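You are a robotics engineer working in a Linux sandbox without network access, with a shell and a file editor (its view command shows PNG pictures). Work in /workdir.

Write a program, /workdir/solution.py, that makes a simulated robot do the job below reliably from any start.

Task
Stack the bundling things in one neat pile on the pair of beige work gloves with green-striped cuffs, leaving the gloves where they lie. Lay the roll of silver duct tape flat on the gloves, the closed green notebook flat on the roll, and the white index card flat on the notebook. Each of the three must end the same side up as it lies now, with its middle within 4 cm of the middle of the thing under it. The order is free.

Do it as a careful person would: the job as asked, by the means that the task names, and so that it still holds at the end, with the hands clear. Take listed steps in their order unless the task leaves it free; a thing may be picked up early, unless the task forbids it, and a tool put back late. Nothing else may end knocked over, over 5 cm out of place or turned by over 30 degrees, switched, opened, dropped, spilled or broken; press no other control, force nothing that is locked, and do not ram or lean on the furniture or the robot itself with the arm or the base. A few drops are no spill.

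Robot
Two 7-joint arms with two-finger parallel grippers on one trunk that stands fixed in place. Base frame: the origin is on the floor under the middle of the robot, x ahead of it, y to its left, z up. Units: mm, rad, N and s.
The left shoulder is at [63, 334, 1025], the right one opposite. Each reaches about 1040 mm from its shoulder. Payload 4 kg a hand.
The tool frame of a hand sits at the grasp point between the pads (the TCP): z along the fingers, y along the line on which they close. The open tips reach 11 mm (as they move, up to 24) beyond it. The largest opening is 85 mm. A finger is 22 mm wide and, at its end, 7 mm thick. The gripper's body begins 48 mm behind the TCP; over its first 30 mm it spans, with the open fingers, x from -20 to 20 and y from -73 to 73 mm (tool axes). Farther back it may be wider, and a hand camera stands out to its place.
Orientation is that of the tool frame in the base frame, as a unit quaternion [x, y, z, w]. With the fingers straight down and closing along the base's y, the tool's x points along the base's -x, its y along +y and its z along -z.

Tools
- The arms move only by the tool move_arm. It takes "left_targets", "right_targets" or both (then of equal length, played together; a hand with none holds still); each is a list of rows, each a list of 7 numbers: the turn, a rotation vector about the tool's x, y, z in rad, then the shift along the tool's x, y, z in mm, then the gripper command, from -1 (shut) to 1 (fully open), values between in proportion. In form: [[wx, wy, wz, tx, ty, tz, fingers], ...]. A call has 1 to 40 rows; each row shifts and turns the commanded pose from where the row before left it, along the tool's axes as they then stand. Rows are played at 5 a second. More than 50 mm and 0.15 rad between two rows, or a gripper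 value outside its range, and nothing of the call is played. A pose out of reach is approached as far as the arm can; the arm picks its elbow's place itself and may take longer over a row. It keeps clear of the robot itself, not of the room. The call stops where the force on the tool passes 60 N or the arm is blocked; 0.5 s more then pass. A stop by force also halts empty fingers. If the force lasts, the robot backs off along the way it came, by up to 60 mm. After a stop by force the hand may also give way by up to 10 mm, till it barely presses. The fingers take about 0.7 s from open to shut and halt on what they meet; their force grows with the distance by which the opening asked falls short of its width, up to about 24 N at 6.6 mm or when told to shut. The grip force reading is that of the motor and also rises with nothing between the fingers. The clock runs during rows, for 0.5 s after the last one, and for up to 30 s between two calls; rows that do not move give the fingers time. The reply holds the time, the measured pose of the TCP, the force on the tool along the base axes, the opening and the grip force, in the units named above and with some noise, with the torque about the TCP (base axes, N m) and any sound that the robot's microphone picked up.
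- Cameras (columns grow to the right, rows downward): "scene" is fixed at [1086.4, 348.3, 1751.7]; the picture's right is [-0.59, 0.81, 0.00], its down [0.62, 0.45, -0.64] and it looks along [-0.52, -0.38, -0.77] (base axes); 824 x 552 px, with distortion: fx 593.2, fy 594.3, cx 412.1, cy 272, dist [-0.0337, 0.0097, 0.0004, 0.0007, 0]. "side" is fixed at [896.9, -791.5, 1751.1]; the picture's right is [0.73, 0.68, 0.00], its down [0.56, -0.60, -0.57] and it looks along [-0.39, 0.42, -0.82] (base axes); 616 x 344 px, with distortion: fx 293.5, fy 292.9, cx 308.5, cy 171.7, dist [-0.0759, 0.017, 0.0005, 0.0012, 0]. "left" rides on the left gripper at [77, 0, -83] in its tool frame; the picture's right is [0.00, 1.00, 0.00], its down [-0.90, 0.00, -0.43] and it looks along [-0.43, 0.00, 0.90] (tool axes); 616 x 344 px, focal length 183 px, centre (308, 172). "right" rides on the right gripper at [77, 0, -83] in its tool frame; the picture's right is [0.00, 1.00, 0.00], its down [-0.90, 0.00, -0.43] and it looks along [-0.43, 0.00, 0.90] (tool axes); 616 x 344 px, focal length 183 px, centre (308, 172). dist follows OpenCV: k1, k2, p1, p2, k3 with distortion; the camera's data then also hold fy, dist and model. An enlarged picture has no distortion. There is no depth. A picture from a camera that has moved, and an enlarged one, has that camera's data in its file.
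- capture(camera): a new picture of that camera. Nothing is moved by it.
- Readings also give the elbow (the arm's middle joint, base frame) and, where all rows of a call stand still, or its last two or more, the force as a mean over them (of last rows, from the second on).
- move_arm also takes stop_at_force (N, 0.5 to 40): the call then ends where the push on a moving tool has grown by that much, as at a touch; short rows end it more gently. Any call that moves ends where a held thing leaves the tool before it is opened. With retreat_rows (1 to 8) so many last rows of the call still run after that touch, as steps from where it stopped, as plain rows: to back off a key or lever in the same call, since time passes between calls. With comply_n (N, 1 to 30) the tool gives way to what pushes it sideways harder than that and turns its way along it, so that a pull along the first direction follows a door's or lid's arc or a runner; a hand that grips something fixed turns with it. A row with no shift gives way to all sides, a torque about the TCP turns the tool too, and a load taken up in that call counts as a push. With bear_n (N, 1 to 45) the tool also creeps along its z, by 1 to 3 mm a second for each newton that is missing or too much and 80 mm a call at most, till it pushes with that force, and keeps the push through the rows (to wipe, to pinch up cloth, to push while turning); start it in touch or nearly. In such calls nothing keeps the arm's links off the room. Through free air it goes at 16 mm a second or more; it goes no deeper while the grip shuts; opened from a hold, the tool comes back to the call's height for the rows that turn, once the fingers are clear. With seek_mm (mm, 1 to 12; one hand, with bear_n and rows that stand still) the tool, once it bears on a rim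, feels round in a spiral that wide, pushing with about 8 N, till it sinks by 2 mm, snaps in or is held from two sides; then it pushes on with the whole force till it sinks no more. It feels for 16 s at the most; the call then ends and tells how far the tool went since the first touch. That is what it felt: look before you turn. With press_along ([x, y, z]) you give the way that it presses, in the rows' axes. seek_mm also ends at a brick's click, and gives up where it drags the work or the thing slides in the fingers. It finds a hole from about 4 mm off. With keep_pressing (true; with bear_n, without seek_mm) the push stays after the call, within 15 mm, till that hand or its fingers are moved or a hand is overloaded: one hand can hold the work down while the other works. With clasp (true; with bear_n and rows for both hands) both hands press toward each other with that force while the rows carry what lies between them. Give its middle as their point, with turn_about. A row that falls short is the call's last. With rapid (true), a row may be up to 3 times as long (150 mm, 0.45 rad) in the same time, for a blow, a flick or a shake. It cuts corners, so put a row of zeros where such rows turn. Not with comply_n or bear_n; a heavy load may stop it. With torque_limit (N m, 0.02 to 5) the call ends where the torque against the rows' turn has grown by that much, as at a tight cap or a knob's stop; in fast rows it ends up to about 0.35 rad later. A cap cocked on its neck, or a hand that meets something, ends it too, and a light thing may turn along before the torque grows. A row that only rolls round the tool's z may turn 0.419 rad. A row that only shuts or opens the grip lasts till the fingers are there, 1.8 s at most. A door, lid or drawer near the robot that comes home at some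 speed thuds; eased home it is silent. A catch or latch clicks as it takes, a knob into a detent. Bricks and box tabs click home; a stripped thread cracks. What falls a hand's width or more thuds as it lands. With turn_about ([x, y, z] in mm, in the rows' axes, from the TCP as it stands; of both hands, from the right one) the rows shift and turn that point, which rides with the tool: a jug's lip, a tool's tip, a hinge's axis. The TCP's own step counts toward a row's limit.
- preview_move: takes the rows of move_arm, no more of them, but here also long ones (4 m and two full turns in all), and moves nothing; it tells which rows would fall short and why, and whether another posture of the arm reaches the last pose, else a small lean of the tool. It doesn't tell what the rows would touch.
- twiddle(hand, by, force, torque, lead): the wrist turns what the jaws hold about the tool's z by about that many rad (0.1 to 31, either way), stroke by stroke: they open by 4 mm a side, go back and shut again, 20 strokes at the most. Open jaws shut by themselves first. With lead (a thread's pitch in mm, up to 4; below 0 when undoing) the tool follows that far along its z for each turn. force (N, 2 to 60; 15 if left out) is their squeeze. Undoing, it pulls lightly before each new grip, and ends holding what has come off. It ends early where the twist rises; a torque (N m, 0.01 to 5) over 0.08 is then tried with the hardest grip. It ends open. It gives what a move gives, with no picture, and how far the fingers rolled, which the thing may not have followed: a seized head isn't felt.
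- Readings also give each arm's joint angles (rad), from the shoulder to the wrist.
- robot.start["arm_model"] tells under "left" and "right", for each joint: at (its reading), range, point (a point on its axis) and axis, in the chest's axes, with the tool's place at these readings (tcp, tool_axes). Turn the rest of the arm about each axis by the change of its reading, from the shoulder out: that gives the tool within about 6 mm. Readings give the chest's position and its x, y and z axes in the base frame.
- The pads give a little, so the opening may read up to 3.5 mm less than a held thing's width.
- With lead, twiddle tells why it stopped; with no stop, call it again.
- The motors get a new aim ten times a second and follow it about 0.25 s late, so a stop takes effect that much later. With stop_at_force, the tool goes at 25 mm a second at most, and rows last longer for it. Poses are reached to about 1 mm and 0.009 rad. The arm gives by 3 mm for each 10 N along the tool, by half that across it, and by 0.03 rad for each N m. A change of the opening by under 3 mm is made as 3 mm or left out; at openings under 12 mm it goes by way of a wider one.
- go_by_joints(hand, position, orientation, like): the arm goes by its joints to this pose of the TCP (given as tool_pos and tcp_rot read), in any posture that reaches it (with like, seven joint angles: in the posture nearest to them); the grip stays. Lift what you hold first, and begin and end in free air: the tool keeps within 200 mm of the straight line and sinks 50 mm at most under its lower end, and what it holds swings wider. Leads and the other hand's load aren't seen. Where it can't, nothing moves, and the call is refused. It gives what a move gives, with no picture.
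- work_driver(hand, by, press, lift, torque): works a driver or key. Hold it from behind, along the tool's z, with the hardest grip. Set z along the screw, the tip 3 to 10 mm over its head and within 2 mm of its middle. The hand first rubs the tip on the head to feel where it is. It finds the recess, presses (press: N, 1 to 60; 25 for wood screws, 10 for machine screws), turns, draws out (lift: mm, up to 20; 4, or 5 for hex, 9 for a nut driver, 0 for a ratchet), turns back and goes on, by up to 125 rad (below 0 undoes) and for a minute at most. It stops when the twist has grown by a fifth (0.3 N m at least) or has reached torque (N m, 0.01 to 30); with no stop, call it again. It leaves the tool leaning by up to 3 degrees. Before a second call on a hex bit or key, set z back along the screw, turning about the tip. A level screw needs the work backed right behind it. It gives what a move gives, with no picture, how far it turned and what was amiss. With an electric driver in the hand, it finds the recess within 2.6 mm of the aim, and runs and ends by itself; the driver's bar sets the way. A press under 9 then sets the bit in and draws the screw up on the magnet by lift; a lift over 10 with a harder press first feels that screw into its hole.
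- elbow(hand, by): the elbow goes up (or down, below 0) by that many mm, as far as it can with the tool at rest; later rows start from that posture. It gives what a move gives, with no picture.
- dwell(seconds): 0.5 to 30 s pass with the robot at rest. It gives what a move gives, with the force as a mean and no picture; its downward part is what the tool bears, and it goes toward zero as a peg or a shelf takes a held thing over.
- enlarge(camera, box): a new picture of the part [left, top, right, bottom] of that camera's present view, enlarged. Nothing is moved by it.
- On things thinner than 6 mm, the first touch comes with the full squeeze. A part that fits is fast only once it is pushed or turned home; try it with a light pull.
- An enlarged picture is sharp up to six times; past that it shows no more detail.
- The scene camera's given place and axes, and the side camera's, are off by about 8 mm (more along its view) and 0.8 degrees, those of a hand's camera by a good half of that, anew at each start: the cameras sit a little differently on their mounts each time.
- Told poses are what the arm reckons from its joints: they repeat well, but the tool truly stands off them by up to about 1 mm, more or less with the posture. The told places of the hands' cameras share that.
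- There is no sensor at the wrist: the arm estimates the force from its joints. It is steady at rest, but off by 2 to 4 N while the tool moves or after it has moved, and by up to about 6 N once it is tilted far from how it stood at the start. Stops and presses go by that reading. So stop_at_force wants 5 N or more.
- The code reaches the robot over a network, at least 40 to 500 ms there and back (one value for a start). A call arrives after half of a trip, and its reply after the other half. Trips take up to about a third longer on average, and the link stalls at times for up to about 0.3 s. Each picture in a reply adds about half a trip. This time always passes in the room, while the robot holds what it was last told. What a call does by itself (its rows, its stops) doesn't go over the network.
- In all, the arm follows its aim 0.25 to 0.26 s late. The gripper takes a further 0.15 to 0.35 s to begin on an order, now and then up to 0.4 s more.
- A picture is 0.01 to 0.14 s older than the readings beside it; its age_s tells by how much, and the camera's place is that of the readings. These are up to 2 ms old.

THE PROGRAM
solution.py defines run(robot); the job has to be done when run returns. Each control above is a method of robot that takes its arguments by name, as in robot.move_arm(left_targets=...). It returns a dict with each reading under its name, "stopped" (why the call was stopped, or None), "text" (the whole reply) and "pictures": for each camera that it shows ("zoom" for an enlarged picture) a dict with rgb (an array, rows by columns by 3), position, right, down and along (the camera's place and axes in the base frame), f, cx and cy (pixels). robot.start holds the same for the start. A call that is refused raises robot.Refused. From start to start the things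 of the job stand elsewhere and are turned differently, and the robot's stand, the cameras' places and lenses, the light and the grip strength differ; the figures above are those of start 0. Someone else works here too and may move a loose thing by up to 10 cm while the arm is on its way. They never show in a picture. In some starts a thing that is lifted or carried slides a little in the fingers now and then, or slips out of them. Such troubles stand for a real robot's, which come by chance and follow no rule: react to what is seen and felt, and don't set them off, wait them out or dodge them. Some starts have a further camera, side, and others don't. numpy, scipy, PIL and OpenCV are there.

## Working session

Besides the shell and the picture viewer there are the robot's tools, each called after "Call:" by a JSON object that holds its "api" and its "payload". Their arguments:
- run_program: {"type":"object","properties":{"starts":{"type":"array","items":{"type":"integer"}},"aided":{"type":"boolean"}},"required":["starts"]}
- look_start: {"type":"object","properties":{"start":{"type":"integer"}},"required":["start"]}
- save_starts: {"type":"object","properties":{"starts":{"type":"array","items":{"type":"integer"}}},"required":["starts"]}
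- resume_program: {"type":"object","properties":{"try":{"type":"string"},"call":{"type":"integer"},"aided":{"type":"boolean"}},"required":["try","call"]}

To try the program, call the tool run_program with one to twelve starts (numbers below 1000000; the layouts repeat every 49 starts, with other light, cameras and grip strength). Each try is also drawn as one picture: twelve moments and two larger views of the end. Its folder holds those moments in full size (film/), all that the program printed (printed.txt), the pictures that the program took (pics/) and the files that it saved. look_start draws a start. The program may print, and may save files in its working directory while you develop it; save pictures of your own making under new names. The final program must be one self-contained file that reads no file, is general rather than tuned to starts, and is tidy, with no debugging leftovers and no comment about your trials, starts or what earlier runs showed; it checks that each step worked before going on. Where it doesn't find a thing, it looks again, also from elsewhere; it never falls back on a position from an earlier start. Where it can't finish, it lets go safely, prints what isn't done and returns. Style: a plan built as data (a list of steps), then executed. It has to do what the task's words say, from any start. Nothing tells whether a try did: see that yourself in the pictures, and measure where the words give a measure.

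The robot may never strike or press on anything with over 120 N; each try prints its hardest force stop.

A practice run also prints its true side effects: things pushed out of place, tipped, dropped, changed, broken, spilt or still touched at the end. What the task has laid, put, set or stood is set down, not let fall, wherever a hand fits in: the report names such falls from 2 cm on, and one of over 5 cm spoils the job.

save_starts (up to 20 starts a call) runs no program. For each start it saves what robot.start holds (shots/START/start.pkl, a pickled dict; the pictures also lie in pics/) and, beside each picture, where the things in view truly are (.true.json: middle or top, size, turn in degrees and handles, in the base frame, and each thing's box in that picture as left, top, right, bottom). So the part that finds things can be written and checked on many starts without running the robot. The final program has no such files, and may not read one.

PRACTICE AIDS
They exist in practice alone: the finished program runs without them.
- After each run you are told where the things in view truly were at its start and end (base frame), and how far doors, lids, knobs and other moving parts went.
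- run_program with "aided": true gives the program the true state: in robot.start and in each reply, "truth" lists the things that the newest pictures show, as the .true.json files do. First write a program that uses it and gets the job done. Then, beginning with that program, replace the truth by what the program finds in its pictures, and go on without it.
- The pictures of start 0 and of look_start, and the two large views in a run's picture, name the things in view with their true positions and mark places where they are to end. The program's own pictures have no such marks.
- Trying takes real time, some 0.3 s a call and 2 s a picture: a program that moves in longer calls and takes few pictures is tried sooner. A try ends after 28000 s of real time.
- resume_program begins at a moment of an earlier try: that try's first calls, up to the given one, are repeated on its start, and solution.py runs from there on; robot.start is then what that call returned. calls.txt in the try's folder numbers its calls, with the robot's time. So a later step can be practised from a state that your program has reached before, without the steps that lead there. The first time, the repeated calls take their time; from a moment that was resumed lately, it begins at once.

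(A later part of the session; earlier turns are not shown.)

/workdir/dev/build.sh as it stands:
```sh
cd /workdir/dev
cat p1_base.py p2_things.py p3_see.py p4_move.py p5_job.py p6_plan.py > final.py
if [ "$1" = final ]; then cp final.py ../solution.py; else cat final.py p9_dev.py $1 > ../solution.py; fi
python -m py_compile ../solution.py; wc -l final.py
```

```bash
cd /workdir/runs; grep -h SAGS 034_*/log.txt; grep -n -B8 -A10 "RECOVER the left arm refused" 034_start9/log.txt | cut -c1-200; echo; grep -n -B6 -A14 "RECOVER the left hand" 034_start15/log.txt | sed 's/q=\[[^]]*\]//'| cut -c1-170; grep -l "found no way" */printed.txt
```

```text
SAGS False ([764.0, 813.0], 0) 813.5
SAGS False ([765.0, 815.0], 1) 813.7
SAGS False ([766.0, 815.0], 0) 814.4000000000001
SAGS False ([766.0, 815.0], 0) 814.3
SAGS True ([732.0, 783.0], 1) 811.4000000000001
SAGS False ([719.0, 775.0], 3) 770.9
SAGS False ([765.0, 815.0], 1) 814.5
SAGS False ([764.0, 814.0], 1) 813.8
SAGS False ([765.0, 816.0], 1) 813.9999999999999
SAGS False ([764.0, 815.0], 1) 813.8999999999999
SAGS False ([765.0, 815.0], 1) 813.6999999999998
SAGS False ([765.0, 815.0], 1) 813.3000000000002
SAGS False ([766.0, 814.0], 0) 813.8000000000001
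SAGS False ([766.0, 814.0], 0) 813.1
SAGS False ([767.0, 816.0], 0) 813.8000000000001
120-SEE#129 notebook find<centre (782,130) 51d top=807 fit=0.71 e=(-1,1,1) z=794-807 t=0  
121-#130 312s l move<look_at<find p=[ 439.6  342.7 1007.9] z=[ 13.6  -0.1 -99.1] F=[ 0.4 -0.9 -0.3] o=85.2 elb=1442 q=[-0.1  0.1 -0.   1.9 -0.   1.   0. ] 
122-SEE#131 card find (513,345) -25d top=722 fit=1.06 e=(-2,1,1) z=720-722 t=0  
123-#132 315s l move<look_at<find<slide_to_edge p=[ 437.   343.4 1010.1] z=[ 12.8  -0.3 -99.2] F=[ 1.  -1.  -0.7] o=85.2 elb=1443 q=[-0.1  0.1 -0.   1.9 -0.   1.   0. ] 
124-SEE#133 card find<slide_to_edge (513,345) -25d top=722 fit=1.05 e=(-2,1,1) z=720-722 t=0  
125-#134 318s l move<park<look_at<find<watch_pile p=[ 385.4  500.7 1046.3] z=[ 34.7   0.4 -93.8] F=[-0.6 -1.5  1. ] o=85.2 elb=1445 q=[-0.4 -0.1  0.3  2.  -0.2  0.9  0.8] 
126-#135 323s r move<look_at<find<watch_pile p=[ 629.8   29.1 1078.3] z=[ 39.9  25.8 -88. ] F=[-1.   0.   2.4] o=84.8 elb=1376 q=[ 0.3  0.6 -0.5  1.1  0.4  1.  -0.2] 
127-SEE#136 notebook find<watch_pile (784,127) 50d top=807 fit=0.74 e=(1,-2,0) z=794-807 t=0  
128:RECOVER the left arm refused: it found no way there; nothing moved
129-#137 330s r move<park<recover<_recover p=[ 386.9 -499.1 1046.4] z=[ 34.7   0.1 -93.8] F=[ 0.1 -0.6  1.6] o=84.8 elb=1445 q=[-0.7 -0.  -0.   2.  -0.3  1.   0.8] 
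130-#138 333s l move<look_at<find p=[ 436.8  344.5 1009.8] z=[ 13.    0.3 -99.2] F=[ 0.7 -0.2  0.4] o=85.2 elb=1443 q=[-0.1  0.1 -0.   1.9  0.   1.   0. ] 
131-SEE#139 card find (514,345) -25d top=722 fit=1.07 e=(-1,1,1) z=720-722 t=0  
132-#140 335s l move<look_at<find<slide_to_edge p=[ 438.9  343.9 1010. ] z=[ 13.    0.3 -99.2] F=[ 0.3 -0.6  0.2] o=85.2 elb=1442 q=[-0.1  0.1 -0.   1.9  0.   1.   0. ] 
133-SEE#141 card find<slide_to_edge (513,345) -25d top=722 fit=1.06 e=(-2,1,1) z=720-722 t=0  
134-#142 339s l move<park<look_at<find<watch_pile p=[ 386.1  497.8 1045. ] z=[ 34.3   0.1 -93.9] F=[-0.1 -0.6  0. ] o=85.2 elb=1445 q=[-0.4 -0.1  0.3  2.  -0.2  0.9  0.8] 
135-#143 342s r move<look_at<find<watch_pile p=[ 630.9   27.2 1074.6] z=[ 39.5  24.8 -88.4] F=[ 0.8 -1.2  1.5] o=84.8 elb=1374 q=[ 0.3  0.6 -0.5  1.1  0.4  1.  -0.2] 
136-SEE#144 notebook find<watch_pile (784,127) 50d top=807 fit=0.74 e=(1,-2,0) z=794-807 t=0  
137-#145 355s l swing<pick_up p=[399.7 560.1 920.2] z=[ 76.5 -64.4  -0.2] F=[ 0.7 -1.3 -1.3] o=85.2 elb=1227 q=[-1.3  1.1 -0.   1.8  2.  -1.7  1.4] 
138-#146 357s l move<pick_up p=[436.  422.2 850.2] z=[ 71.1 -70.3  -0.2] F=[-1.   0.  -0.8] o=34.4 elb=1158 q=[-1.2  1.2 -0.1  2.1  1.9 -1.4  1.7] 

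133-#142 282s l feel<pick_up p=[510.4 494.7 721.1] z=[ 72.  -69.4   0.1] F=[ 0.  -1.  -0.2] o=33.9 elb=1032  
134-#143 284s l fingers<take_hold<pick_up p=[510.3 494.8 721.1] z=[ 72.1 -69.3  -0.4] F=[ 1.1 -2.  -0.8] o=2.4 elb=1033  
135-#144 286s l move<carry<pick_up p=[511.5 495.3 736.9] z=[ 72.1 -69.3  -0.4] F=[-0.4 -1.1 -0.4] o=2.4 elb=1049  
136-#145 288s l move<carry<pick_up p=[554.2 453.9 815.8] z=[ 71.9 -69.5  -0.3] F=[ 1.7 -1.1 -1.1] o=2.4 elb=1124  
137-#146 289s l move<carry<bring_over<lay p=[553.9 453.7 828.1] z=[ 72.1 -69.3  -0.3] F=[ 0.1 -1.7 -2.3] o=2.4 elb=1136  
138-#147 294s l move<carry<bring_over<lay p=[640.  162.3 828.4] z=[ 59.  -80.7   0.2] F=[ 1.7 -2.9 -1.2] o=0.0 elb=1106  STOP stopped in row 21 (left hand): the held thin
139:RECOVER the left hand did not get there: stopped in row 21 (left hand): the held thing left the tool; the commanded pose is now the measured one
140-#148 296s l fingers<release<recover<_recover p=[639.7 162.2 828. ] z=[ 58.9 -80.8   0.2] F=[ 0.9 -2.7 -0.2] o=48.3 elb=1106  
141-#149 298s l move<release<recover<_recover p=[604.2 210.9 828.3] z=[ 59.  -80.7  -0. ] F=[ 1.8 -2.2 -0.6] o=48.3 elb=1114  
142-#150 299s l park<recover<_recover p=[604.3 210.5 920.2] z=[ 59.  -80.7  -0.1] F=[ 0.7 -1.1 -1.5] o=48.3 elb=1204  
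143-#151 303s l move<park<recover<_recover p=[401.4 560.2 918.2] z=[ 76.5 -64.5   0.4] F=[ 2.3 -2.5 -1.2] o=48.3 elb=1221  
144-#152 312s l swing<park<recover<_recover p=[ 386.2  500.6 1046. ] z=[ 34.3   0.  -93.9] F=[ 1.3 -0.2  0.2] o=48.3 elb=1445  
145-#153 316s r move<park<recover<_recover p=[ 387.  -499.  1043.7] z=[ 34.4   0.1 -93.9] F=[-3.  -0.7 -0.1] o=85.2 elb=1445  
146-#154 319s l move<look_at<find p=[ 615.4  126.8 1117.3] z=[ 12.2  -4.2 -99.2] F=[ 0.9 -0.6  0.3] o=85.2 elb=1364  
147-SEE#155 card find (690,135) -42d top=722 fit=0.98 e=(-0,-1,1) z=720-722 t=0  
148-#156 322s l move<look_at<find<slide_to_edge p=[ 617.9  156.9 1009.2] z=[ 12.4  -4.4 -99.1] F=[ 2.5  0.2 -1.4] o=85.2 elb=1368  
149-SEE#157 card find<slide_to_edge (691,135) -42d top=722 fit=1.00 e=(1,-1,1) z=720-722 t=0  
150-#158 325s l move<descend<stroke<slide_to_edge p=[691.1 134.4 770.5] z=[   0.2    0.2 -100. ] F=[0.2 1.2 2.1] o=36.9 elb=1209  
151-#159 327s l feel<stroke<slide_to_edge p=[691.3 134.2 745.4] z=[   0.     0.2 -100. ] F=[ 0.9 -0.8  1.9] o=36.9 elb=1196  STOP stopped in row 8 (left hand): the force 
152-SEE#160 card still_there<stroke<sli (692,135) -43d top=722 fit=1.02 e=(1,-0,0) z=720-722 t=0  
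153-#161 331s l rub<stroke<slide_to_edge p=[628.9 256.  744.6] z=[   1.4   -1.2 -100. ] F=[ 2.5 -3.  10.7] o=36.9 elb=1266  
034_start9/printed.txt
```

```bash
cd /workdir/runs; grep -n "SAGS" 034_*/log.txt | cut -c1-100; grep -n -B9 -A14 "SAGS True" 034_start*/log.txt | sed 's/q=\[[^]]*\]//; s/^034_start[0-9]*.log.txt//'| cut -c1-170
```

```text
034_start12/log.txt:67:SAGS False ([764.0, 813.0], 0) 813.5
034_start12/log.txt:69:SAGS False ([765.0, 815.0], 1) 813.7
034_start12/log.txt:71:SAGS False ([766.0, 815.0], 0) 814.4000000000001
034_start12/log.txt:73:SAGS False ([766.0, 815.0], 0) 814.3
034_start15/log.txt:63:SAGS True ([732.0, 783.0], 1) 811.4000000000001
034_start27/log.txt:71:SAGS False ([719.0, 775.0], 3) 770.9
034_start27/log.txt:93:SAGS False ([765.0, 815.0], 1) 814.5
034_start27/log.txt:95:SAGS False ([764.0, 814.0], 1) 813.8
034_start27/log.txt:97:SAGS False ([765.0, 816.0], 1) 813.9999999999999
034_start27/log.txt:99:SAGS False ([764.0, 815.0], 1) 813.8999999999999
034_start27/log.txt:101:SAGS False ([765.0, 815.0], 1) 813.6999999999998
034_start9/log.txt:62:SAGS False ([765.0, 815.0], 1) 813.3000000000002
034_start9/log.txt:64:SAGS False ([766.0, 814.0], 0) 813.8000000000001
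034_start9/log.txt:66:SAGS False ([766.0, 814.0], 0) 813.1
034_start9/log.txt:68:SAGS False ([767.0, 816.0], 0) 813.8000000000001
-54-SEE#63 tape find<lay_tape (860,-422) 2d top=768 fit=0.98 e=(-0,2,1) z=720-768 t=0  
-55-#64 117s r move<descend<grip_tape<lay_tape p=[ 789.7 -371.7  866.9] z=[ 32.4  -3.4 -94.5] F=[-2.3 -0.7  0.5] o=48.3 elb=1276  
-56-#65 119s r move<descend<grip_tape<lay_tape p=[ 843.8 -372.   816.8] z=[ 32.6  -3.4 -94.5] F=[-4.5 -1.4 -1. ] o=48.3 elb=1200  
-57-SEE#66 tape still_there<grip_tape< (861,-422) 2d top=768 fit=1.00 e=(1,2,1) z=720-768 t=0  
-58-#67 120s r move<grip_tape<lay_tape p=[ 848.1 -372.1  806.5] z=[ 32.   -4.1 -94.7] F=[-1.3 -1.4 -0.8] o=48.3 elb=1188  
-59-#68 124s r feel<grip_tape<lay_tape p=[ 866.2 -373.5  755.3] z=[ 32.2  -4.1 -94.6] F=[-3.6  0.  -0.1] o=48.3 elb=1137  
-60-#69 127s r fingers<take_hold<grip_tape<lay_tape p=[ 866.1 -373.6  755.6] z=[ 32.   -3.7 -94.7] F=[-2.  -1.2  2.1] o=21.6 elb=1136  
-61-#70 129s r move<carry<carry_tape<lay_tape p=[ 865.6 -373.6  802.5] z=[ 32.2  -4.  -94.6] F=[-1.6 -2.4 -2.3] o=19.2 elb=1159  
-62-#71 132s r move<carry<carry_tape<lay_tape p=[ 823.2 -267.3  799. ] z=[ 32.5   1.2 -94.5] F=[-2.6 -0.5 -0.5] o=19.2 elb=1214  
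:63:SAGS True ([732.0, 783.0], 1) 811.4000000000001
-64-#73 134s r move<carry<carry_tape<lay_tape p=[ 823.2 -268.2  822.1] z=[ 32.2   0.6 -94.7] F=[-2.5 -1.  -2.8] o=19.2 elb=1223  
-65-#74 137s r move<carry<carry_tape<lay_tape p=[751.1 -90.8 821.2] z=[ 31.6   9.1 -94.4] F=[-3.6 -1.9 -1.5] o=19.2 elb=1258  
-66-#75 139s r feel<carry_tape<lay_tape p=[751.5 -91.  810.4] z=[ 31.7   8.5 -94.5] F=[-2.8 -1.1  1.9] o=19.2 elb=1252  STOP stopped in row 8 (right hand): the force on t
-67-#76 141s r fingers<release<carry_tape<lay_tape p=[751.  -91.8 810.5] z=[ 31.7   8.5 -94.5] F=[-2.1 -1.1  2.1] o=44.7 elb=1253  
-68-#77 143s r move<release<carry_tape<lay_tape p=[731.9 -97.  866.8] z=[ 31.5   8.5 -94.5] F=[-2.3 -0.8  1.1] o=44.7 elb=1292  
-69-#78 144s r move<rise<look_at<find<lay_tape p=[732.1 -96.7 880.3] z=[ 31.5   8.5 -94.5] F=[-2.2 -0.2  0.4] o=44.4 elb=1296  
-70-#79 146s r move<look_at<find<lay_tape p=[ 673.2 -163.4 1117.1] z=[ 19.    5.4 -98. ] F=[-2.  -0.6  0.6] o=84.9 elb=1349  
-71-SEE#80 tape find<lay_tape (769,-134) -2d top=794 fit=0.97 e=(-1,1,1) z=746-794 t=0  
-72-#81 147s r move<look_at<find<lay_tape p=[ 673.7 -162.8 1021.9] z=[ 19.    5.4 -98. ] F=[-2.  -0.8  0.3] o=85.2 elb=1354  
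-73-SEE#82 gloves find<lay_tape (766,-133) 164d top=738 fit=0.68 e=(1,10,0) z=720-746 t=0  
-74-#83 150s r move<look_at<find p=[ 549.5 -431.2 1021.1] z=[ 13.   -2.1 -99.1] F=[-1.8 -0.7  1.1] o=84.9 elb=1415  
-75-SEE#84 notebook find (627,-446) -28d top=733 fit=0.92 e=(0,2,0) z=720-733 t=0  
-76-#85 151s r move<look_at<find<slide_to_edge p=[ 553.1 -431.5 1020.1] z=[ 12.5  -3.2 -99.2] F=[-3.4 -0.6  0.7] o=84.9 elb=1413  
-77-SEE#86 notebook find<slide_to_edge (627,-446) -28d top=733 fit=0.93 e=(0,2,0) z=720-733 t=0  
```

```bash
cd /workdir/dev; sh build.sh final; cmp final.py ../solution.py && echo same; awk 'length>120' ../solution.py; grep -n -i "truth\|open(\|pickle\|print(" ../solution.py; python -m pyflakes ../solution.py 2>&1 | head; cp ../solution.py final_v1.py
```

```text
1086 final.py
same
1071:            print(f"Trouble in '{step.name}': {trouble}")
1075:                print(f"Trouble in letting go: {further}")
1077:                print("Not done: " + "; ".join(names[index:]))
1081:    print("Done: the tape, the notebook and the card lie on the gloves.")
python3.13: No module named pyflakes
```

Call:
{"api": "run_program", "payload": {"starts": [40,41,42,43,44,45,46,47,48]}}

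```text
start 40: the program ran to its end; ended at 451 s after 193 calls; force stops 0; side effects: none; picture: runs/035_start40/film.png
truly, at the start (base frame, mm): duct tape middle [865.0, -318.0, 744.0], turned 103.0 degrees; work gloves middle [759.0, 69.0, 733.0], turned 2.0 degrees; notebook middle [541.0, -405.0, 726.0], turned 0.0 degrees; bundle card middle [669.0, 538.0, 721.0], turned 12.0 degrees; small carton top front flap middle [993.0, -331.0, 875.0], turned to 48.0 degrees (shut 90.0, open 0.0); small carton middle [968.0, -336.0, 789.0], turned -78.0 degrees
truly, at the end (base frame, mm): duct tape middle [762.0, 67.0, 770.0], turned 148.0 degrees; work gloves middle [759.0, 69.0, 733.0], turned 2.0 degrees; notebook middle [761.0, 71.0, 801.0], turned -41.0 degrees; bundle card middle [763.0, 73.0, 808.0], turned -41.0 degrees
truly, parts that move: small carton top front flap turns from 90 (shut) to 0 (open) degrees: 48 at the start, 48 to 48 on the way, 48 at the end; red carton top front flap turns from 90 (shut) to 0 (open) degrees: -52.1 at the start, -52.1 to -52.1 on the way, -52.1 at the end; green-marked carton top front flap turns from 90 (shut) to 0 (open) degrees: -1 at the start, -1 to -1 on the way, -1 at the end; foil-lined carton top front flap turns from 90 (shut) to 0 (open) degrees: -35 at the start, -35 to -35 on the way, -35 at the end; red carton top right flap turns from 90 (shut) to 0 (open) degrees: 50.2 at the start, 50.2 to 50.2 on the way, 50.2 at the end; green-marked carton tape length turns from 0 (shut) to 165 (open) degrees: -90.2 at the start, -90.2 to -90.2 on the way, -90.2 at the end; red carton bottom front flap turns from 90 (shut) to 0 (open) degrees: 89.9 at the start, 89.9 to 89.9 on the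 way, 89.9 at the end; red carton top left flap turns from 90 (shut) to 0 (open) degrees: 27 at the start, 27 to 27 on the way, 27 at the end
Trouble in 'lay the tape on the gloves': the right hand did not get there: stopped in row 12 (right hand): the held thing left the tool; the commanded pose is now the measured one
Done: the tape, the notebook and the card lie on the gloves.

start 41: the program ran to its end; ended at 399 s after 178 calls; force stops 0; side effects: none; picture: runs/035_start41/film.png
truly, at the start (base frame, mm): duct tape middle [876.0, -261.0, 744.0], turned -178.0 degrees; work gloves middle [707.0, 89.0, 733.0], turned -173.0 degrees; notebook middle [695.0, -443.0, 726.0], turned -161.0 degrees; bundle card middle [778.0, 386.0, 721.0], turned -15.0 degrees
truly, at the end (base frame, mm): duct tape middle [710.0, 93.0, 770.0], turned -149.0 degrees; work gloves middle [707.0, 89.0, 733.0], turned -173.0 degrees; notebook middle [713.0, 90.0, 801.0], turned 140.0 degrees; bundle card middle [705.0, 98.0, 808.0], turned -40.0 degrees
truly, parts that move: red carton top front flap turns from 90 (shut) to 0 (open) degrees: -52.1 at the start, -52.1 to -52.1 on the way, -52.1 at the end; green-marked carton top front flap turns from 90 (shut) to 0 (open) degrees: -1 at the start, -1 to -1 on the way, -1 at the end; red carton tape length turns from 0 (shut) to 165 (open) degrees: -0.1 at the start, -0.1 to -0.1 on the way, -0.1 at the end; small carton top front flap turns from 90 (shut) to 0 (open) degrees: 48 at the start, 48 to 48 on the way, 48 at the end; small carton tape length turns from 0 (shut) to 165 (open) degrees: -90.1 at the start, -90.1 to -90.1 on the way, -90.1 at the end; foil-lined carton top front flap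 turns from 90 (shut) to 0 (open) degrees: -35 at the start, -35 to -35 on the way, -35 at the end; red carton top right flap turns from 90 (shut) to 0 (open) degrees: 50.2 at the start, 50.2 to 50.2 on the way, 50.2 at the end; red carton top left flap turns from 90 (shut) to 0 (open) degrees: 27 at the start, 27 to 27 on the way, 27 at the end
Done: the tape, the notebook and the card lie on the gloves.

start 42: the program ran to its end; ended at 381 s after 210 calls; force stops 0; side effects: none; picture: runs/035_start42/film.png
truly, at the start (base frame, mm): duct tape middle [896.0, -171.0, 744.0], turned 37.0 degrees; work gloves middle [801.0, 179.0, 733.0], turned -168.0 degrees; notebook middle [629.0, -442.0, 726.0], turned 59.0 degrees; bundle card middle [817.0, 565.0, 721.0], turned -89.0 degrees
truly, at the end (base frame, mm): duct tape middle [804.0, 178.0, 770.0], turned 63.0 degrees; work gloves middle [801.0, 179.0, 733.0], turned -168.0 degrees; notebook middle [807.0, 176.0, 801.0], turned 140.0 degrees; bundle card middle [802.0, 184.0, 808.0], turned -40.0 degrees
truly, parts that move: red carton top front flap turns from 90 (shut) to 0 (open) degrees: -52.1 at the start, -52.1 to -52.1 on the way, -52.1 at the end; green-marked carton top front flap turns from 90 (shut) to 0 (open) degrees: -1 at the start, -1 to -1 on the way, -1 at the end; foil-lined carton top front flap turns from 90 (shut) to 0 (open) degrees: -35 at the start, -35 to -35 on the way, -35 at the end; red carton tape length turns from 0 (shut) to 165 (open) degrees: -0.1 at the start, -0.1 to -0.1 on the way, -0.1 at the end; small carton top front flap turns from 90 (shut) to 0 (open) degrees: 48 at the start, 48 to 48 on the way, 48 at the end; plain carton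 top front flap turns from 90 (shut) to 0 (open) degrees: 2 at the start, 2 to 2 on the way, 2 at the end; red carton top left flap turns from 90 (shut) to 0 (open) degrees: 27 at the start, 27 to 27 on the way, 27 at the end; red carton bottom front flap turns from 90 (shut) to 0 (open) degrees: 89.9 at the start, 89.9 to 89.9 on the way, 89.9 at the end
Done: the tape, the notebook and the card lie on the gloves.

start 43: the program ran to its end; ended at 363 s after 171 calls; force stops 0; side effects: none; picture: runs/035_start43/film.png
truly, at the start (base frame, mm): duct tape middle [851.0, -420.0, 744.0], turned -8.0 degrees; work gloves middle [654.0, -36.0, 733.0], turned 86.0 degrees; notebook middle [558.0, -502.0, 726.0], turned -12.0 degrees; bundle card middle [622.0, 393.0, 721.0], turned 139.0 degrees
truly, at the end (base frame, mm): duct tape middle [656.0, -35.0, 770.0], turned 33.0 degrees; work gloves middle [654.0, -36.0, 733.0], turned 86.0 degrees; notebook middle [655.0, -32.0, 801.0], turned -40.0 degrees; bundle card middle [651.0, -22.0, 808.0], turned 139.0 degrees
truly, parts that move: red carton top front flap turns from 90 (shut) to 0 (open) degrees: -52.1 at the start, -52.1 to -52.1 on the way, -52.1 at the end; green-marked carton top front flap turns from 90 (shut) to 0 (open) degrees: -1 at the start, -1 to -1 on the way, -1 at the end; red carton top right flap turns from 90 (shut) to 0 (open) degrees: 50.2 at the start, 50.2 to 50.2 on the way, 50.2 at the end; red carton tape length turns from 0 (shut) to 165 (open) degrees: -0.1 at the start, -0.1 to -0.1 on the way, -0.1 at the end; red carton top left flap turns from 90 (shut) to 0 (open) degrees: 27 at the start, 27 to 27 on the way, 27 at the end; small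 carton top front flap turns from 90 (shut) to 0 (open) degrees: 48 at the start, 48 to 48 on the way, 48 at the end; plain carton top front flap turns from 90 (shut) to 0 (open) degrees: 2 at the start, 2 to 2 on the way, 2 at the end; small carton top left flap turns from 90 (shut) to 0 (open) degrees: -12 at the start, -12 to -12 on the way, -12 at the end
Done: the tape, the notebook and the card lie on the gloves.

start 44: the program ran to its end; ended at 392 s after 200 calls; force stops 0; side effects: none; picture: runs/035_start44/film.png
truly, at the start (base frame, mm): duct tape middle [840.0, -313.0, 744.0], turned 125.0 degrees; work gloves middle [631.0, 64.0, 733.0], turned -179.0 degrees; notebook middle [567.0, -347.0, 726.0], turned -38.0 degrees; bundle card middle [592.0, 393.0, 721.0], turned 55.0 degrees
truly, at the end (base frame, mm): duct tape middle [636.0, 73.0, 770.0], turned -151.0 degrees; work gloves middle [632.0, 64.0, 733.0], turned -179.0 degrees; notebook middle [634.0, 76.0, 801.0], turned -40.0 degrees; bundle card middle [633.0, 81.0, 808.0], turned -40.0 degrees
truly, parts that move: red carton top front flap turns from 90 (shut) to 0 (open) degrees: -52.1 at the start, -52.1 to -52.1 on the way, -52.1 at the end; green-marked carton top front flap turns from 90 (shut) to 0 (open) degrees: -1 at the start, -1 to -1 on the way, -1 at the end; foil-lined carton top front flap turns from 90 (shut) to 0 (open) degrees: -35 at the start, -35 to -35 on the way, -35 at the end; red carton top right flap turns from 90 (shut) to 0 (open) degrees: 50.2 at the start, 50.2 to 50.2 on the way, 50.2 at the end; green-marked carton tape length turns from 0 (shut) to 165 (open) degrees: -90.2 at the start, -90.2 to -90.2 on the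 way, -90.2 at the end; red carton top left flap turns from 90 (shut) to 0 (open) degrees: 27 at the start, 27 to 27 on the way, 27 at the end; red carton tape length turns from 0 (shut) to 165 (open) degrees: -0.1 at the start, -0.1 to -0.1 on the way, -0.1 at the end; small carton top front flap turns from 90 (shut) to 0 (open) degrees: 48 at the start, 48 to 48 on the way, 48 at the end
Trouble in 'lay the tape on the gloves': the right hand did not get there: stopped in row 5 (right hand): the held thing left the tool; the commanded pose is now the measured one
Done: the tape, the notebook and the card lie on the gloves.

start 45: the program ran to its end; ended at 340 s after 193 calls; force stops 0; side effects: none; picture: runs/035_start45/film.png
truly, at the start (base frame, mm): duct tape middle [755.0, -335.0, 744.0], turned -101.0 degrees; work gloves middle [772.0, -39.0, 733.0], turned 123.0 degrees; notebook middle [529.0, -503.0, 726.0], turned -80.0 degrees; bundle card middle [760.0, 499.0, 721.0], turned -36.0 degrees; small carton top front flap middle [943.0, -331.0, 875.0], turned to 48.0 degrees (shut 90.0, open 0.0); small carton middle [918.0, -336.0, 789.0], turned -78.0 degrees; foil-lined carton top front flap middle [934.0, 95.0, 906.0], turned to -35.0 degrees (shut 90.0, open 0.0); green-marked carton top front flap middle [933.0, 260.0, 956.0], turned to -1.0 degrees (shut 90.0, open 0.0); small carton tape length middle [916.0, -336.0, 738.0], turned to -90.1 degrees (shut 0.0, open 165.0); red carton top front flap middle [844.0, 450.0, 920.0], turned to -52.1 degrees (shut 90.0, open 0.0); ball of twine middle [840.0, -580.0, 755.0], turned -90.0 degrees
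truly, at the end (base frame, mm): duct tape middle [756.0, -34.0, 770.0], turned -78.0 degrees; work gloves middle [772.0, -39.0, 733.0], turned 123.0 degrees; notebook middle [753.0, -33.0, 801.0], turned -40.0 degrees; bundle card middle [750.0, -25.0, 808.0], turned -39.0 degrees
truly, parts that move: small carton top front flap turns from 90 (shut) to 0 (open) degrees: 48 at the start, 48 to 48 on the way, 48 at the end; foil-lined carton top front flap turns from 90 (shut) to 0 (open) degrees: -35 at the start, -35 to -35 on the way, -35 at the end; green-marked carton top front flap turns from 90 (shut) to 0 (open) degrees: -1 at the start, -1 to -1 on the way, -1 at the end; small carton tape length turns from 0 (shut) to 165 (open) degrees: -90.1 at the start, -90.1 to -90.1 on the way, -90.1 at the end; red carton top front flap turns from 90 (shut) to 0 (open) degrees: -52.1 at the start, -52.1 to -52.1 on the way, -52.1 at the end; red carton top right flap turns from 90 (shut) to 0 (open) degrees: 50.2 at the start, 50.2 to 50.2 on the way, 50.2 at the end; green-marked carton tape length turns from 0 (shut) to 165 (open) degrees: -90.2 at the start, -90.2 to -90.2 on the way, -90.2 at the end; red carton bottom front flap turns from 90 (shut) to 0 (open) degrees: 89.9 at the start, 89.9 to 89.9 on the way, 89.9 at the end
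Trouble in 'lay the tape on the gloves': the right hand did not get there: stopped in row 5 (right hand): the held thing left the tool; the commanded pose is now the measured one
Done: the tape, the notebook and the card lie on the gloves.

start 46: the program ran to its end; ended at 336 s after 178 calls; force stops 0; side effects: none; picture: runs/035_start46/film.png
truly, at the start (base frame, mm): duct tape middle [758.0, -486.0, 744.0], turned 171.0 degrees; work gloves middle [621.0, -73.0, 733.0], turned 55.0 degrees; notebook middle [571.0, -651.0, 726.0], turned 30.0 degrees; bundle card middle [780.0, 229.0, 721.0], turned -73.0 degrees; marker pen middle [810.0, -740.0, 729.0], turned -102.0 degrees; ball of twine middle [890.0, -580.0, 755.0], turned -90.0 degrees
truly, at the end (base frame, mm): duct tape middle [626.0, -67.0, 770.0], turned -152.0 degrees; work gloves middle [621.0, -73.0, 733.0], turned 55.0 degrees; notebook middle [625.0, -66.0, 801.0], turned -40.0 degrees; bundle card middle [626.0, -60.0, 808.0], turned -40.0 degrees
truly, parts that move: red carton top front flap turns from 90 (shut) to 0 (open) degrees: -52.1 at the start, -52.1 to -52.1 on the way, -52.1 at the end; green-marked carton top front flap turns from 90 (shut) to 0 (open) degrees: -1 at the start, -1 to -1 on the way, -1 at the end; foil-lined carton top front flap turns from 90 (shut) to 0 (open) degrees: -35 at the start, -35 to -35 on the way, -35 at the end; red carton top right flap turns from 90 (shut) to 0 (open) degrees: 50.2 at the start, 50.2 to 50.2 on the way, 50.2 at the end; green-marked carton tape length turns from 0 (shut) to 165 (open) degrees: -90.2 at the start, -90.2 to -90.2 on the way, -90.2 at the end; red carton tape length turns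 from 0 (shut) to 165 (open) degrees: -0.1 at the start, -0.1 to -0.1 on the way, -0.1 at the end; red carton top left flap turns from 90 (shut) to 0 (open) degrees: 27 at the start, 27 to 27 on the way, 27 at the end; small carton top front flap turns from 90 (shut) to 0 (open) degrees: 48 at the start, 48 to 48 on the way, 48 at the end
Done: the tape, the notebook and the card lie on the gloves.

start 47: the program ran to its end; ended at 323 s after 178 calls; force stops 0; side effects: none; picture: runs/035_start47/film.png
truly, at the start (base frame, mm): duct tape middle [745.0, -500.0, 744.0], turned 142.0 degrees; work gloves middle [623.0, 154.0, 733.0], turned 90.0 degrees; notebook middle [574.0, -365.0, 726.0], turned -57.0 degrees; bundle card middle [828.0, 552.0, 721.0], turned 140.0 degrees
truly, at the end (base frame, mm): duct tape middle [626.0, 153.0, 770.0], turned -164.0 degrees; work gloves middle [623.0, 154.0, 733.0], turned 90.0 degrees; notebook middle [625.0, 156.0, 801.0], turned -40.0 degrees; bundle card middle [625.0, 162.0, 808.0], turned 140.0 degrees
truly, parts that move: red carton top front flap turns from 90 (shut) to 0 (open) degrees: -52.1 at the start, -52.1 to -52.1 on the way, -52.1 at the end; green-marked carton top front flap turns from 90 (shut) to 0 (open) degrees: -1 at the start, -1 to -1 on the way, -1 at the end; foil-lined carton top front flap turns from 90 (shut) to 0 (open) degrees: -35 at the start, -35 to -35 on the way, -35 at the end; red carton top right flap turns from 90 (shut) to 0 (open) degrees: 50.2 at the start, 50.2 to 50.2 on the way, 50.2 at the end; green-marked carton tape length turns from 0 (shut) to 165 (open) degrees: -90.2 at the start, -90.2 to -90.2 on the way, -90.2 at the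 end; red carton bottom front flap turns from 90 (shut) to 0 (open) degrees: 89.9 at the start, 89.9 to 89.9 on the way, 89.9 at the end; red carton top left flap turns from 90 (shut) to 0 (open) degrees: 27 at the start, 27 to 27 on the way, 27 at the end; red carton tape length turns from 0 (shut) to 165 (open) degrees: -0.1 at the start, -0.1 to -0.1 on the way, -0.1 at the end
Done: the tape, the notebook and the card lie on the gloves.

start 48: the program ran to its end; ended at 349 s after 187 calls; force stops 0; side effects: none; picture: runs/035_start48/film.png
truly, at the start (base frame, mm): duct tape middle [795.0, -337.0, 744.0], turned -42.0 degrees; work gloves middle [697.0, -67.0, 733.0], turned 170.0 degrees; notebook middle [557.0, -332.0, 726.0], turned 84.0 degrees; bundle card middle [627.0, 612.0, 721.0], turned 12.0 degrees; foil-lined carton top front flap middle [934.0, 145.0, 906.0], turned to -35.0 degrees (shut 90.0, open 0.0); green-marked carton top front flap middle [933.0, 310.0, 956.0], turned to -1.0 degrees (shut 90.0, open 0.0)
truly, at the end (base frame, mm): duct tape middle [700.0, -61.0, 770.0], turned -17.0 degrees; work gloves middle [697.0, -67.0, 733.0], turned 170.0 degrees; notebook middle [703.0, -63.0, 801.0], turned 139.0 degrees; bundle card middle [698.0, -56.0, 808.0], turned -41.0 degrees
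truly, parts that move: foil-lined carton top front flap turns from 90 (shut) to 0 (open) degrees: -35 at the start, -35 to -35 on the way, -35 at the end; green-marked carton top front flap turns from 90 (shut) to 0 (open) degrees: -1 at the start, -1 to -1 on the way, -1 at the end; red carton top front flap turns from 90 (shut) to 0 (open) degrees: -52.1 at the start, -52.1 to -52.1 on the way, -52.1 at the end; green-marked carton tape length turns from 0 (shut) to 165 (open) degrees: -90.2 at the start, -90.2 to -90.2 on the way, -90.2 at the end; red carton top right flap turns from 90 (shut) to 0 (open) degrees: 50.2 at the start, 50.2 to 50.2 on the way, 50.2 at the end; green-marked carton top right flap turns from 90 (shut) to 0 (open) degrees: 1 at the start, 1 to 1 on the way, 1 at the end; green-marked carton top left flap turns from 90 (shut) to 0 (open) degrees: 3 at the start, 3 to 3 on the way, 3 at the end; red carton side panel turns from 0 (shut) to 88 (open) degrees: -0 at the start, -0 to -0 on the way, -0 at the end
Done: the tape, the notebook and the card lie on the gloves.
```

View /workdir/runs/035_start45/film.png

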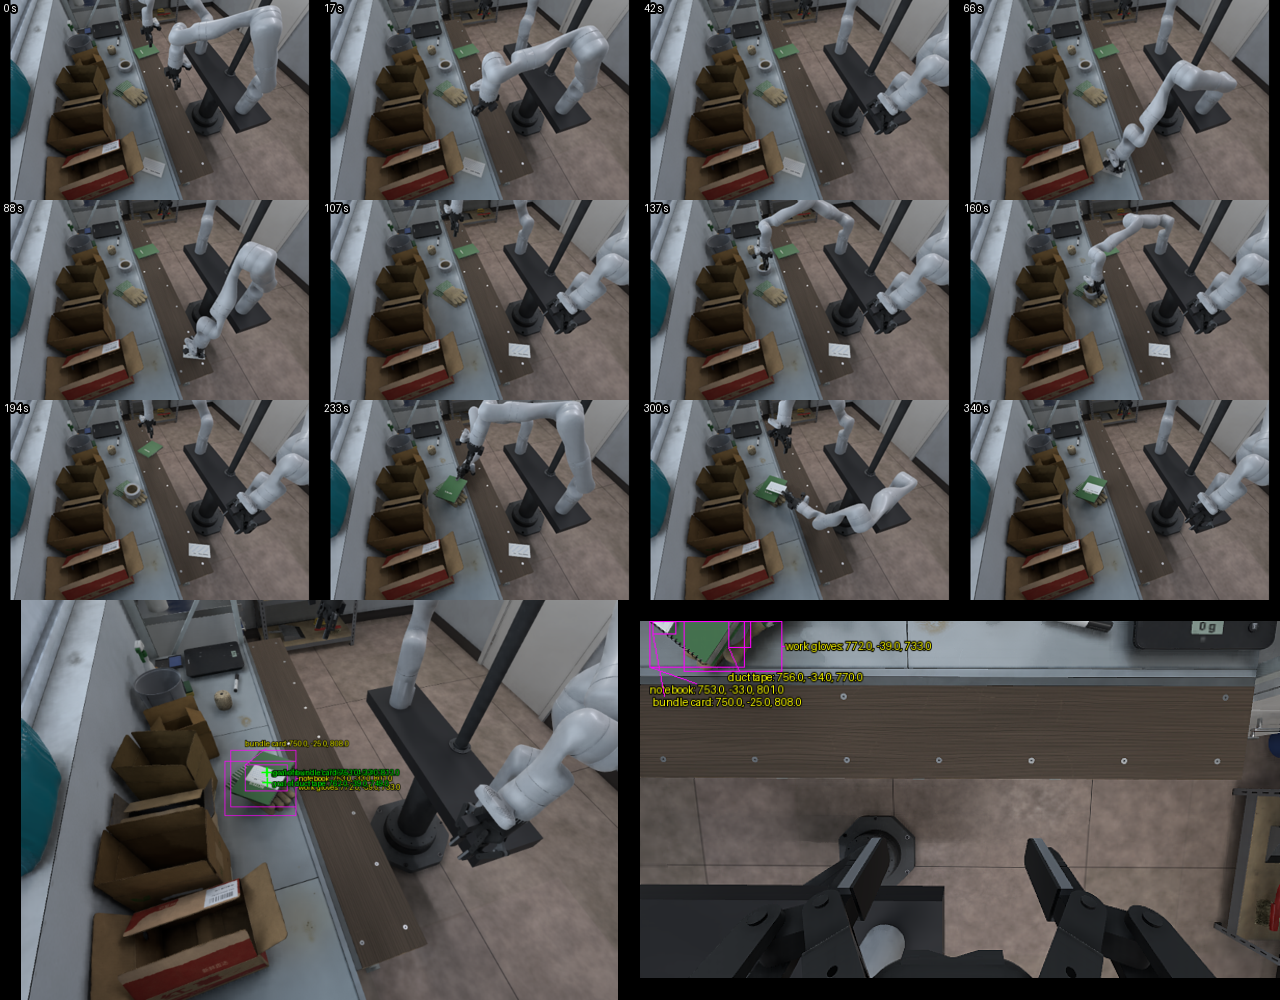

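```bash
cd /workdir/runs; ls 035_start44 035_start44/film; cat 035_start44/calls.txt | sed -n 55,75p | tr '\n' ';'
```

```text
035_start44:
calls.txt
film
film.png
pics
printed.txt
solution.py

035_start44/film:
00_0s.png
01_26s.png
02_44s.png
03_72s.png
04_89s.png
05_117s.png
06_144s.png
07_180s.png
08_213s.png
09_271s.png
10_324s.png
11_392s.png
55 106.6 s move_arm;56 106.8 s capture;57 109.1 s move_arm;58 110.4 s move_arm;59 110.5 s capture;60 112.3 s move_arm;61 114.7 s move_arm;62 117.4 s move_arm;63 117.5 s capture;64 120.5 s move_arm;65 123.4 s move_arm;66 123.5 s capture;67 127.5 s move_arm;68 130.2 s move_arm;69 130.3 s capture;70 132.1 s move_arm;71 133.7 s move_arm;72 133.9 s capture;73 134.9 s move_arm;74 138.0 s move_arm;75 140.1 s move_arm;
```

```bash
cd /workdir/dev; cat > x4.py <<'EOF'
import glob,sys,json,cv2,numpy as np
tiles=[]
for d in sorted(glob.glob(f'/workdir/runs/{sys.argv[1]}_start*')):
    p=sorted(glob.glob(d+'/pics/*.png'))[-1]
    im=cv2.imread(p)
    g=(im[...,1].astype(int)-np.maximum(im[...,0],im[...,2])>22).astype(np.uint8)
    n,l,st,c=cv2.connectedComponentsWithStats(cv2.morphologyEx(g,cv2.MORPH_CLOSE,np.ones((9,9))))
    k=1+np.argmax(st[1:,4]); x,y=c[k].astype(int)
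    im=cv2.copyMakeBorder(im,80,80,80,80,cv2.BORDER_CONSTANT)[y:y+160,x:x+160]
    im=cv2.resize(im,(320,320),interpolation=cv2.INTER_CUBIC)
    cv2.putText(im,d.split('_start')[1],(4,22),0,0.7,(0,255,255),2); tiles.append(im)
while len(tiles)%4: tiles.append(np.zeros_like(tiles[0]))
cv2.imwrite(f'/workdir/dev/ends_{sys.argv[1]}.png',np.vstack([np.hstack(tiles[i:i+4]) for i in range(0,len(tiles),4)]))
EOF
python x4.py 035
```

```text
(no output)
```

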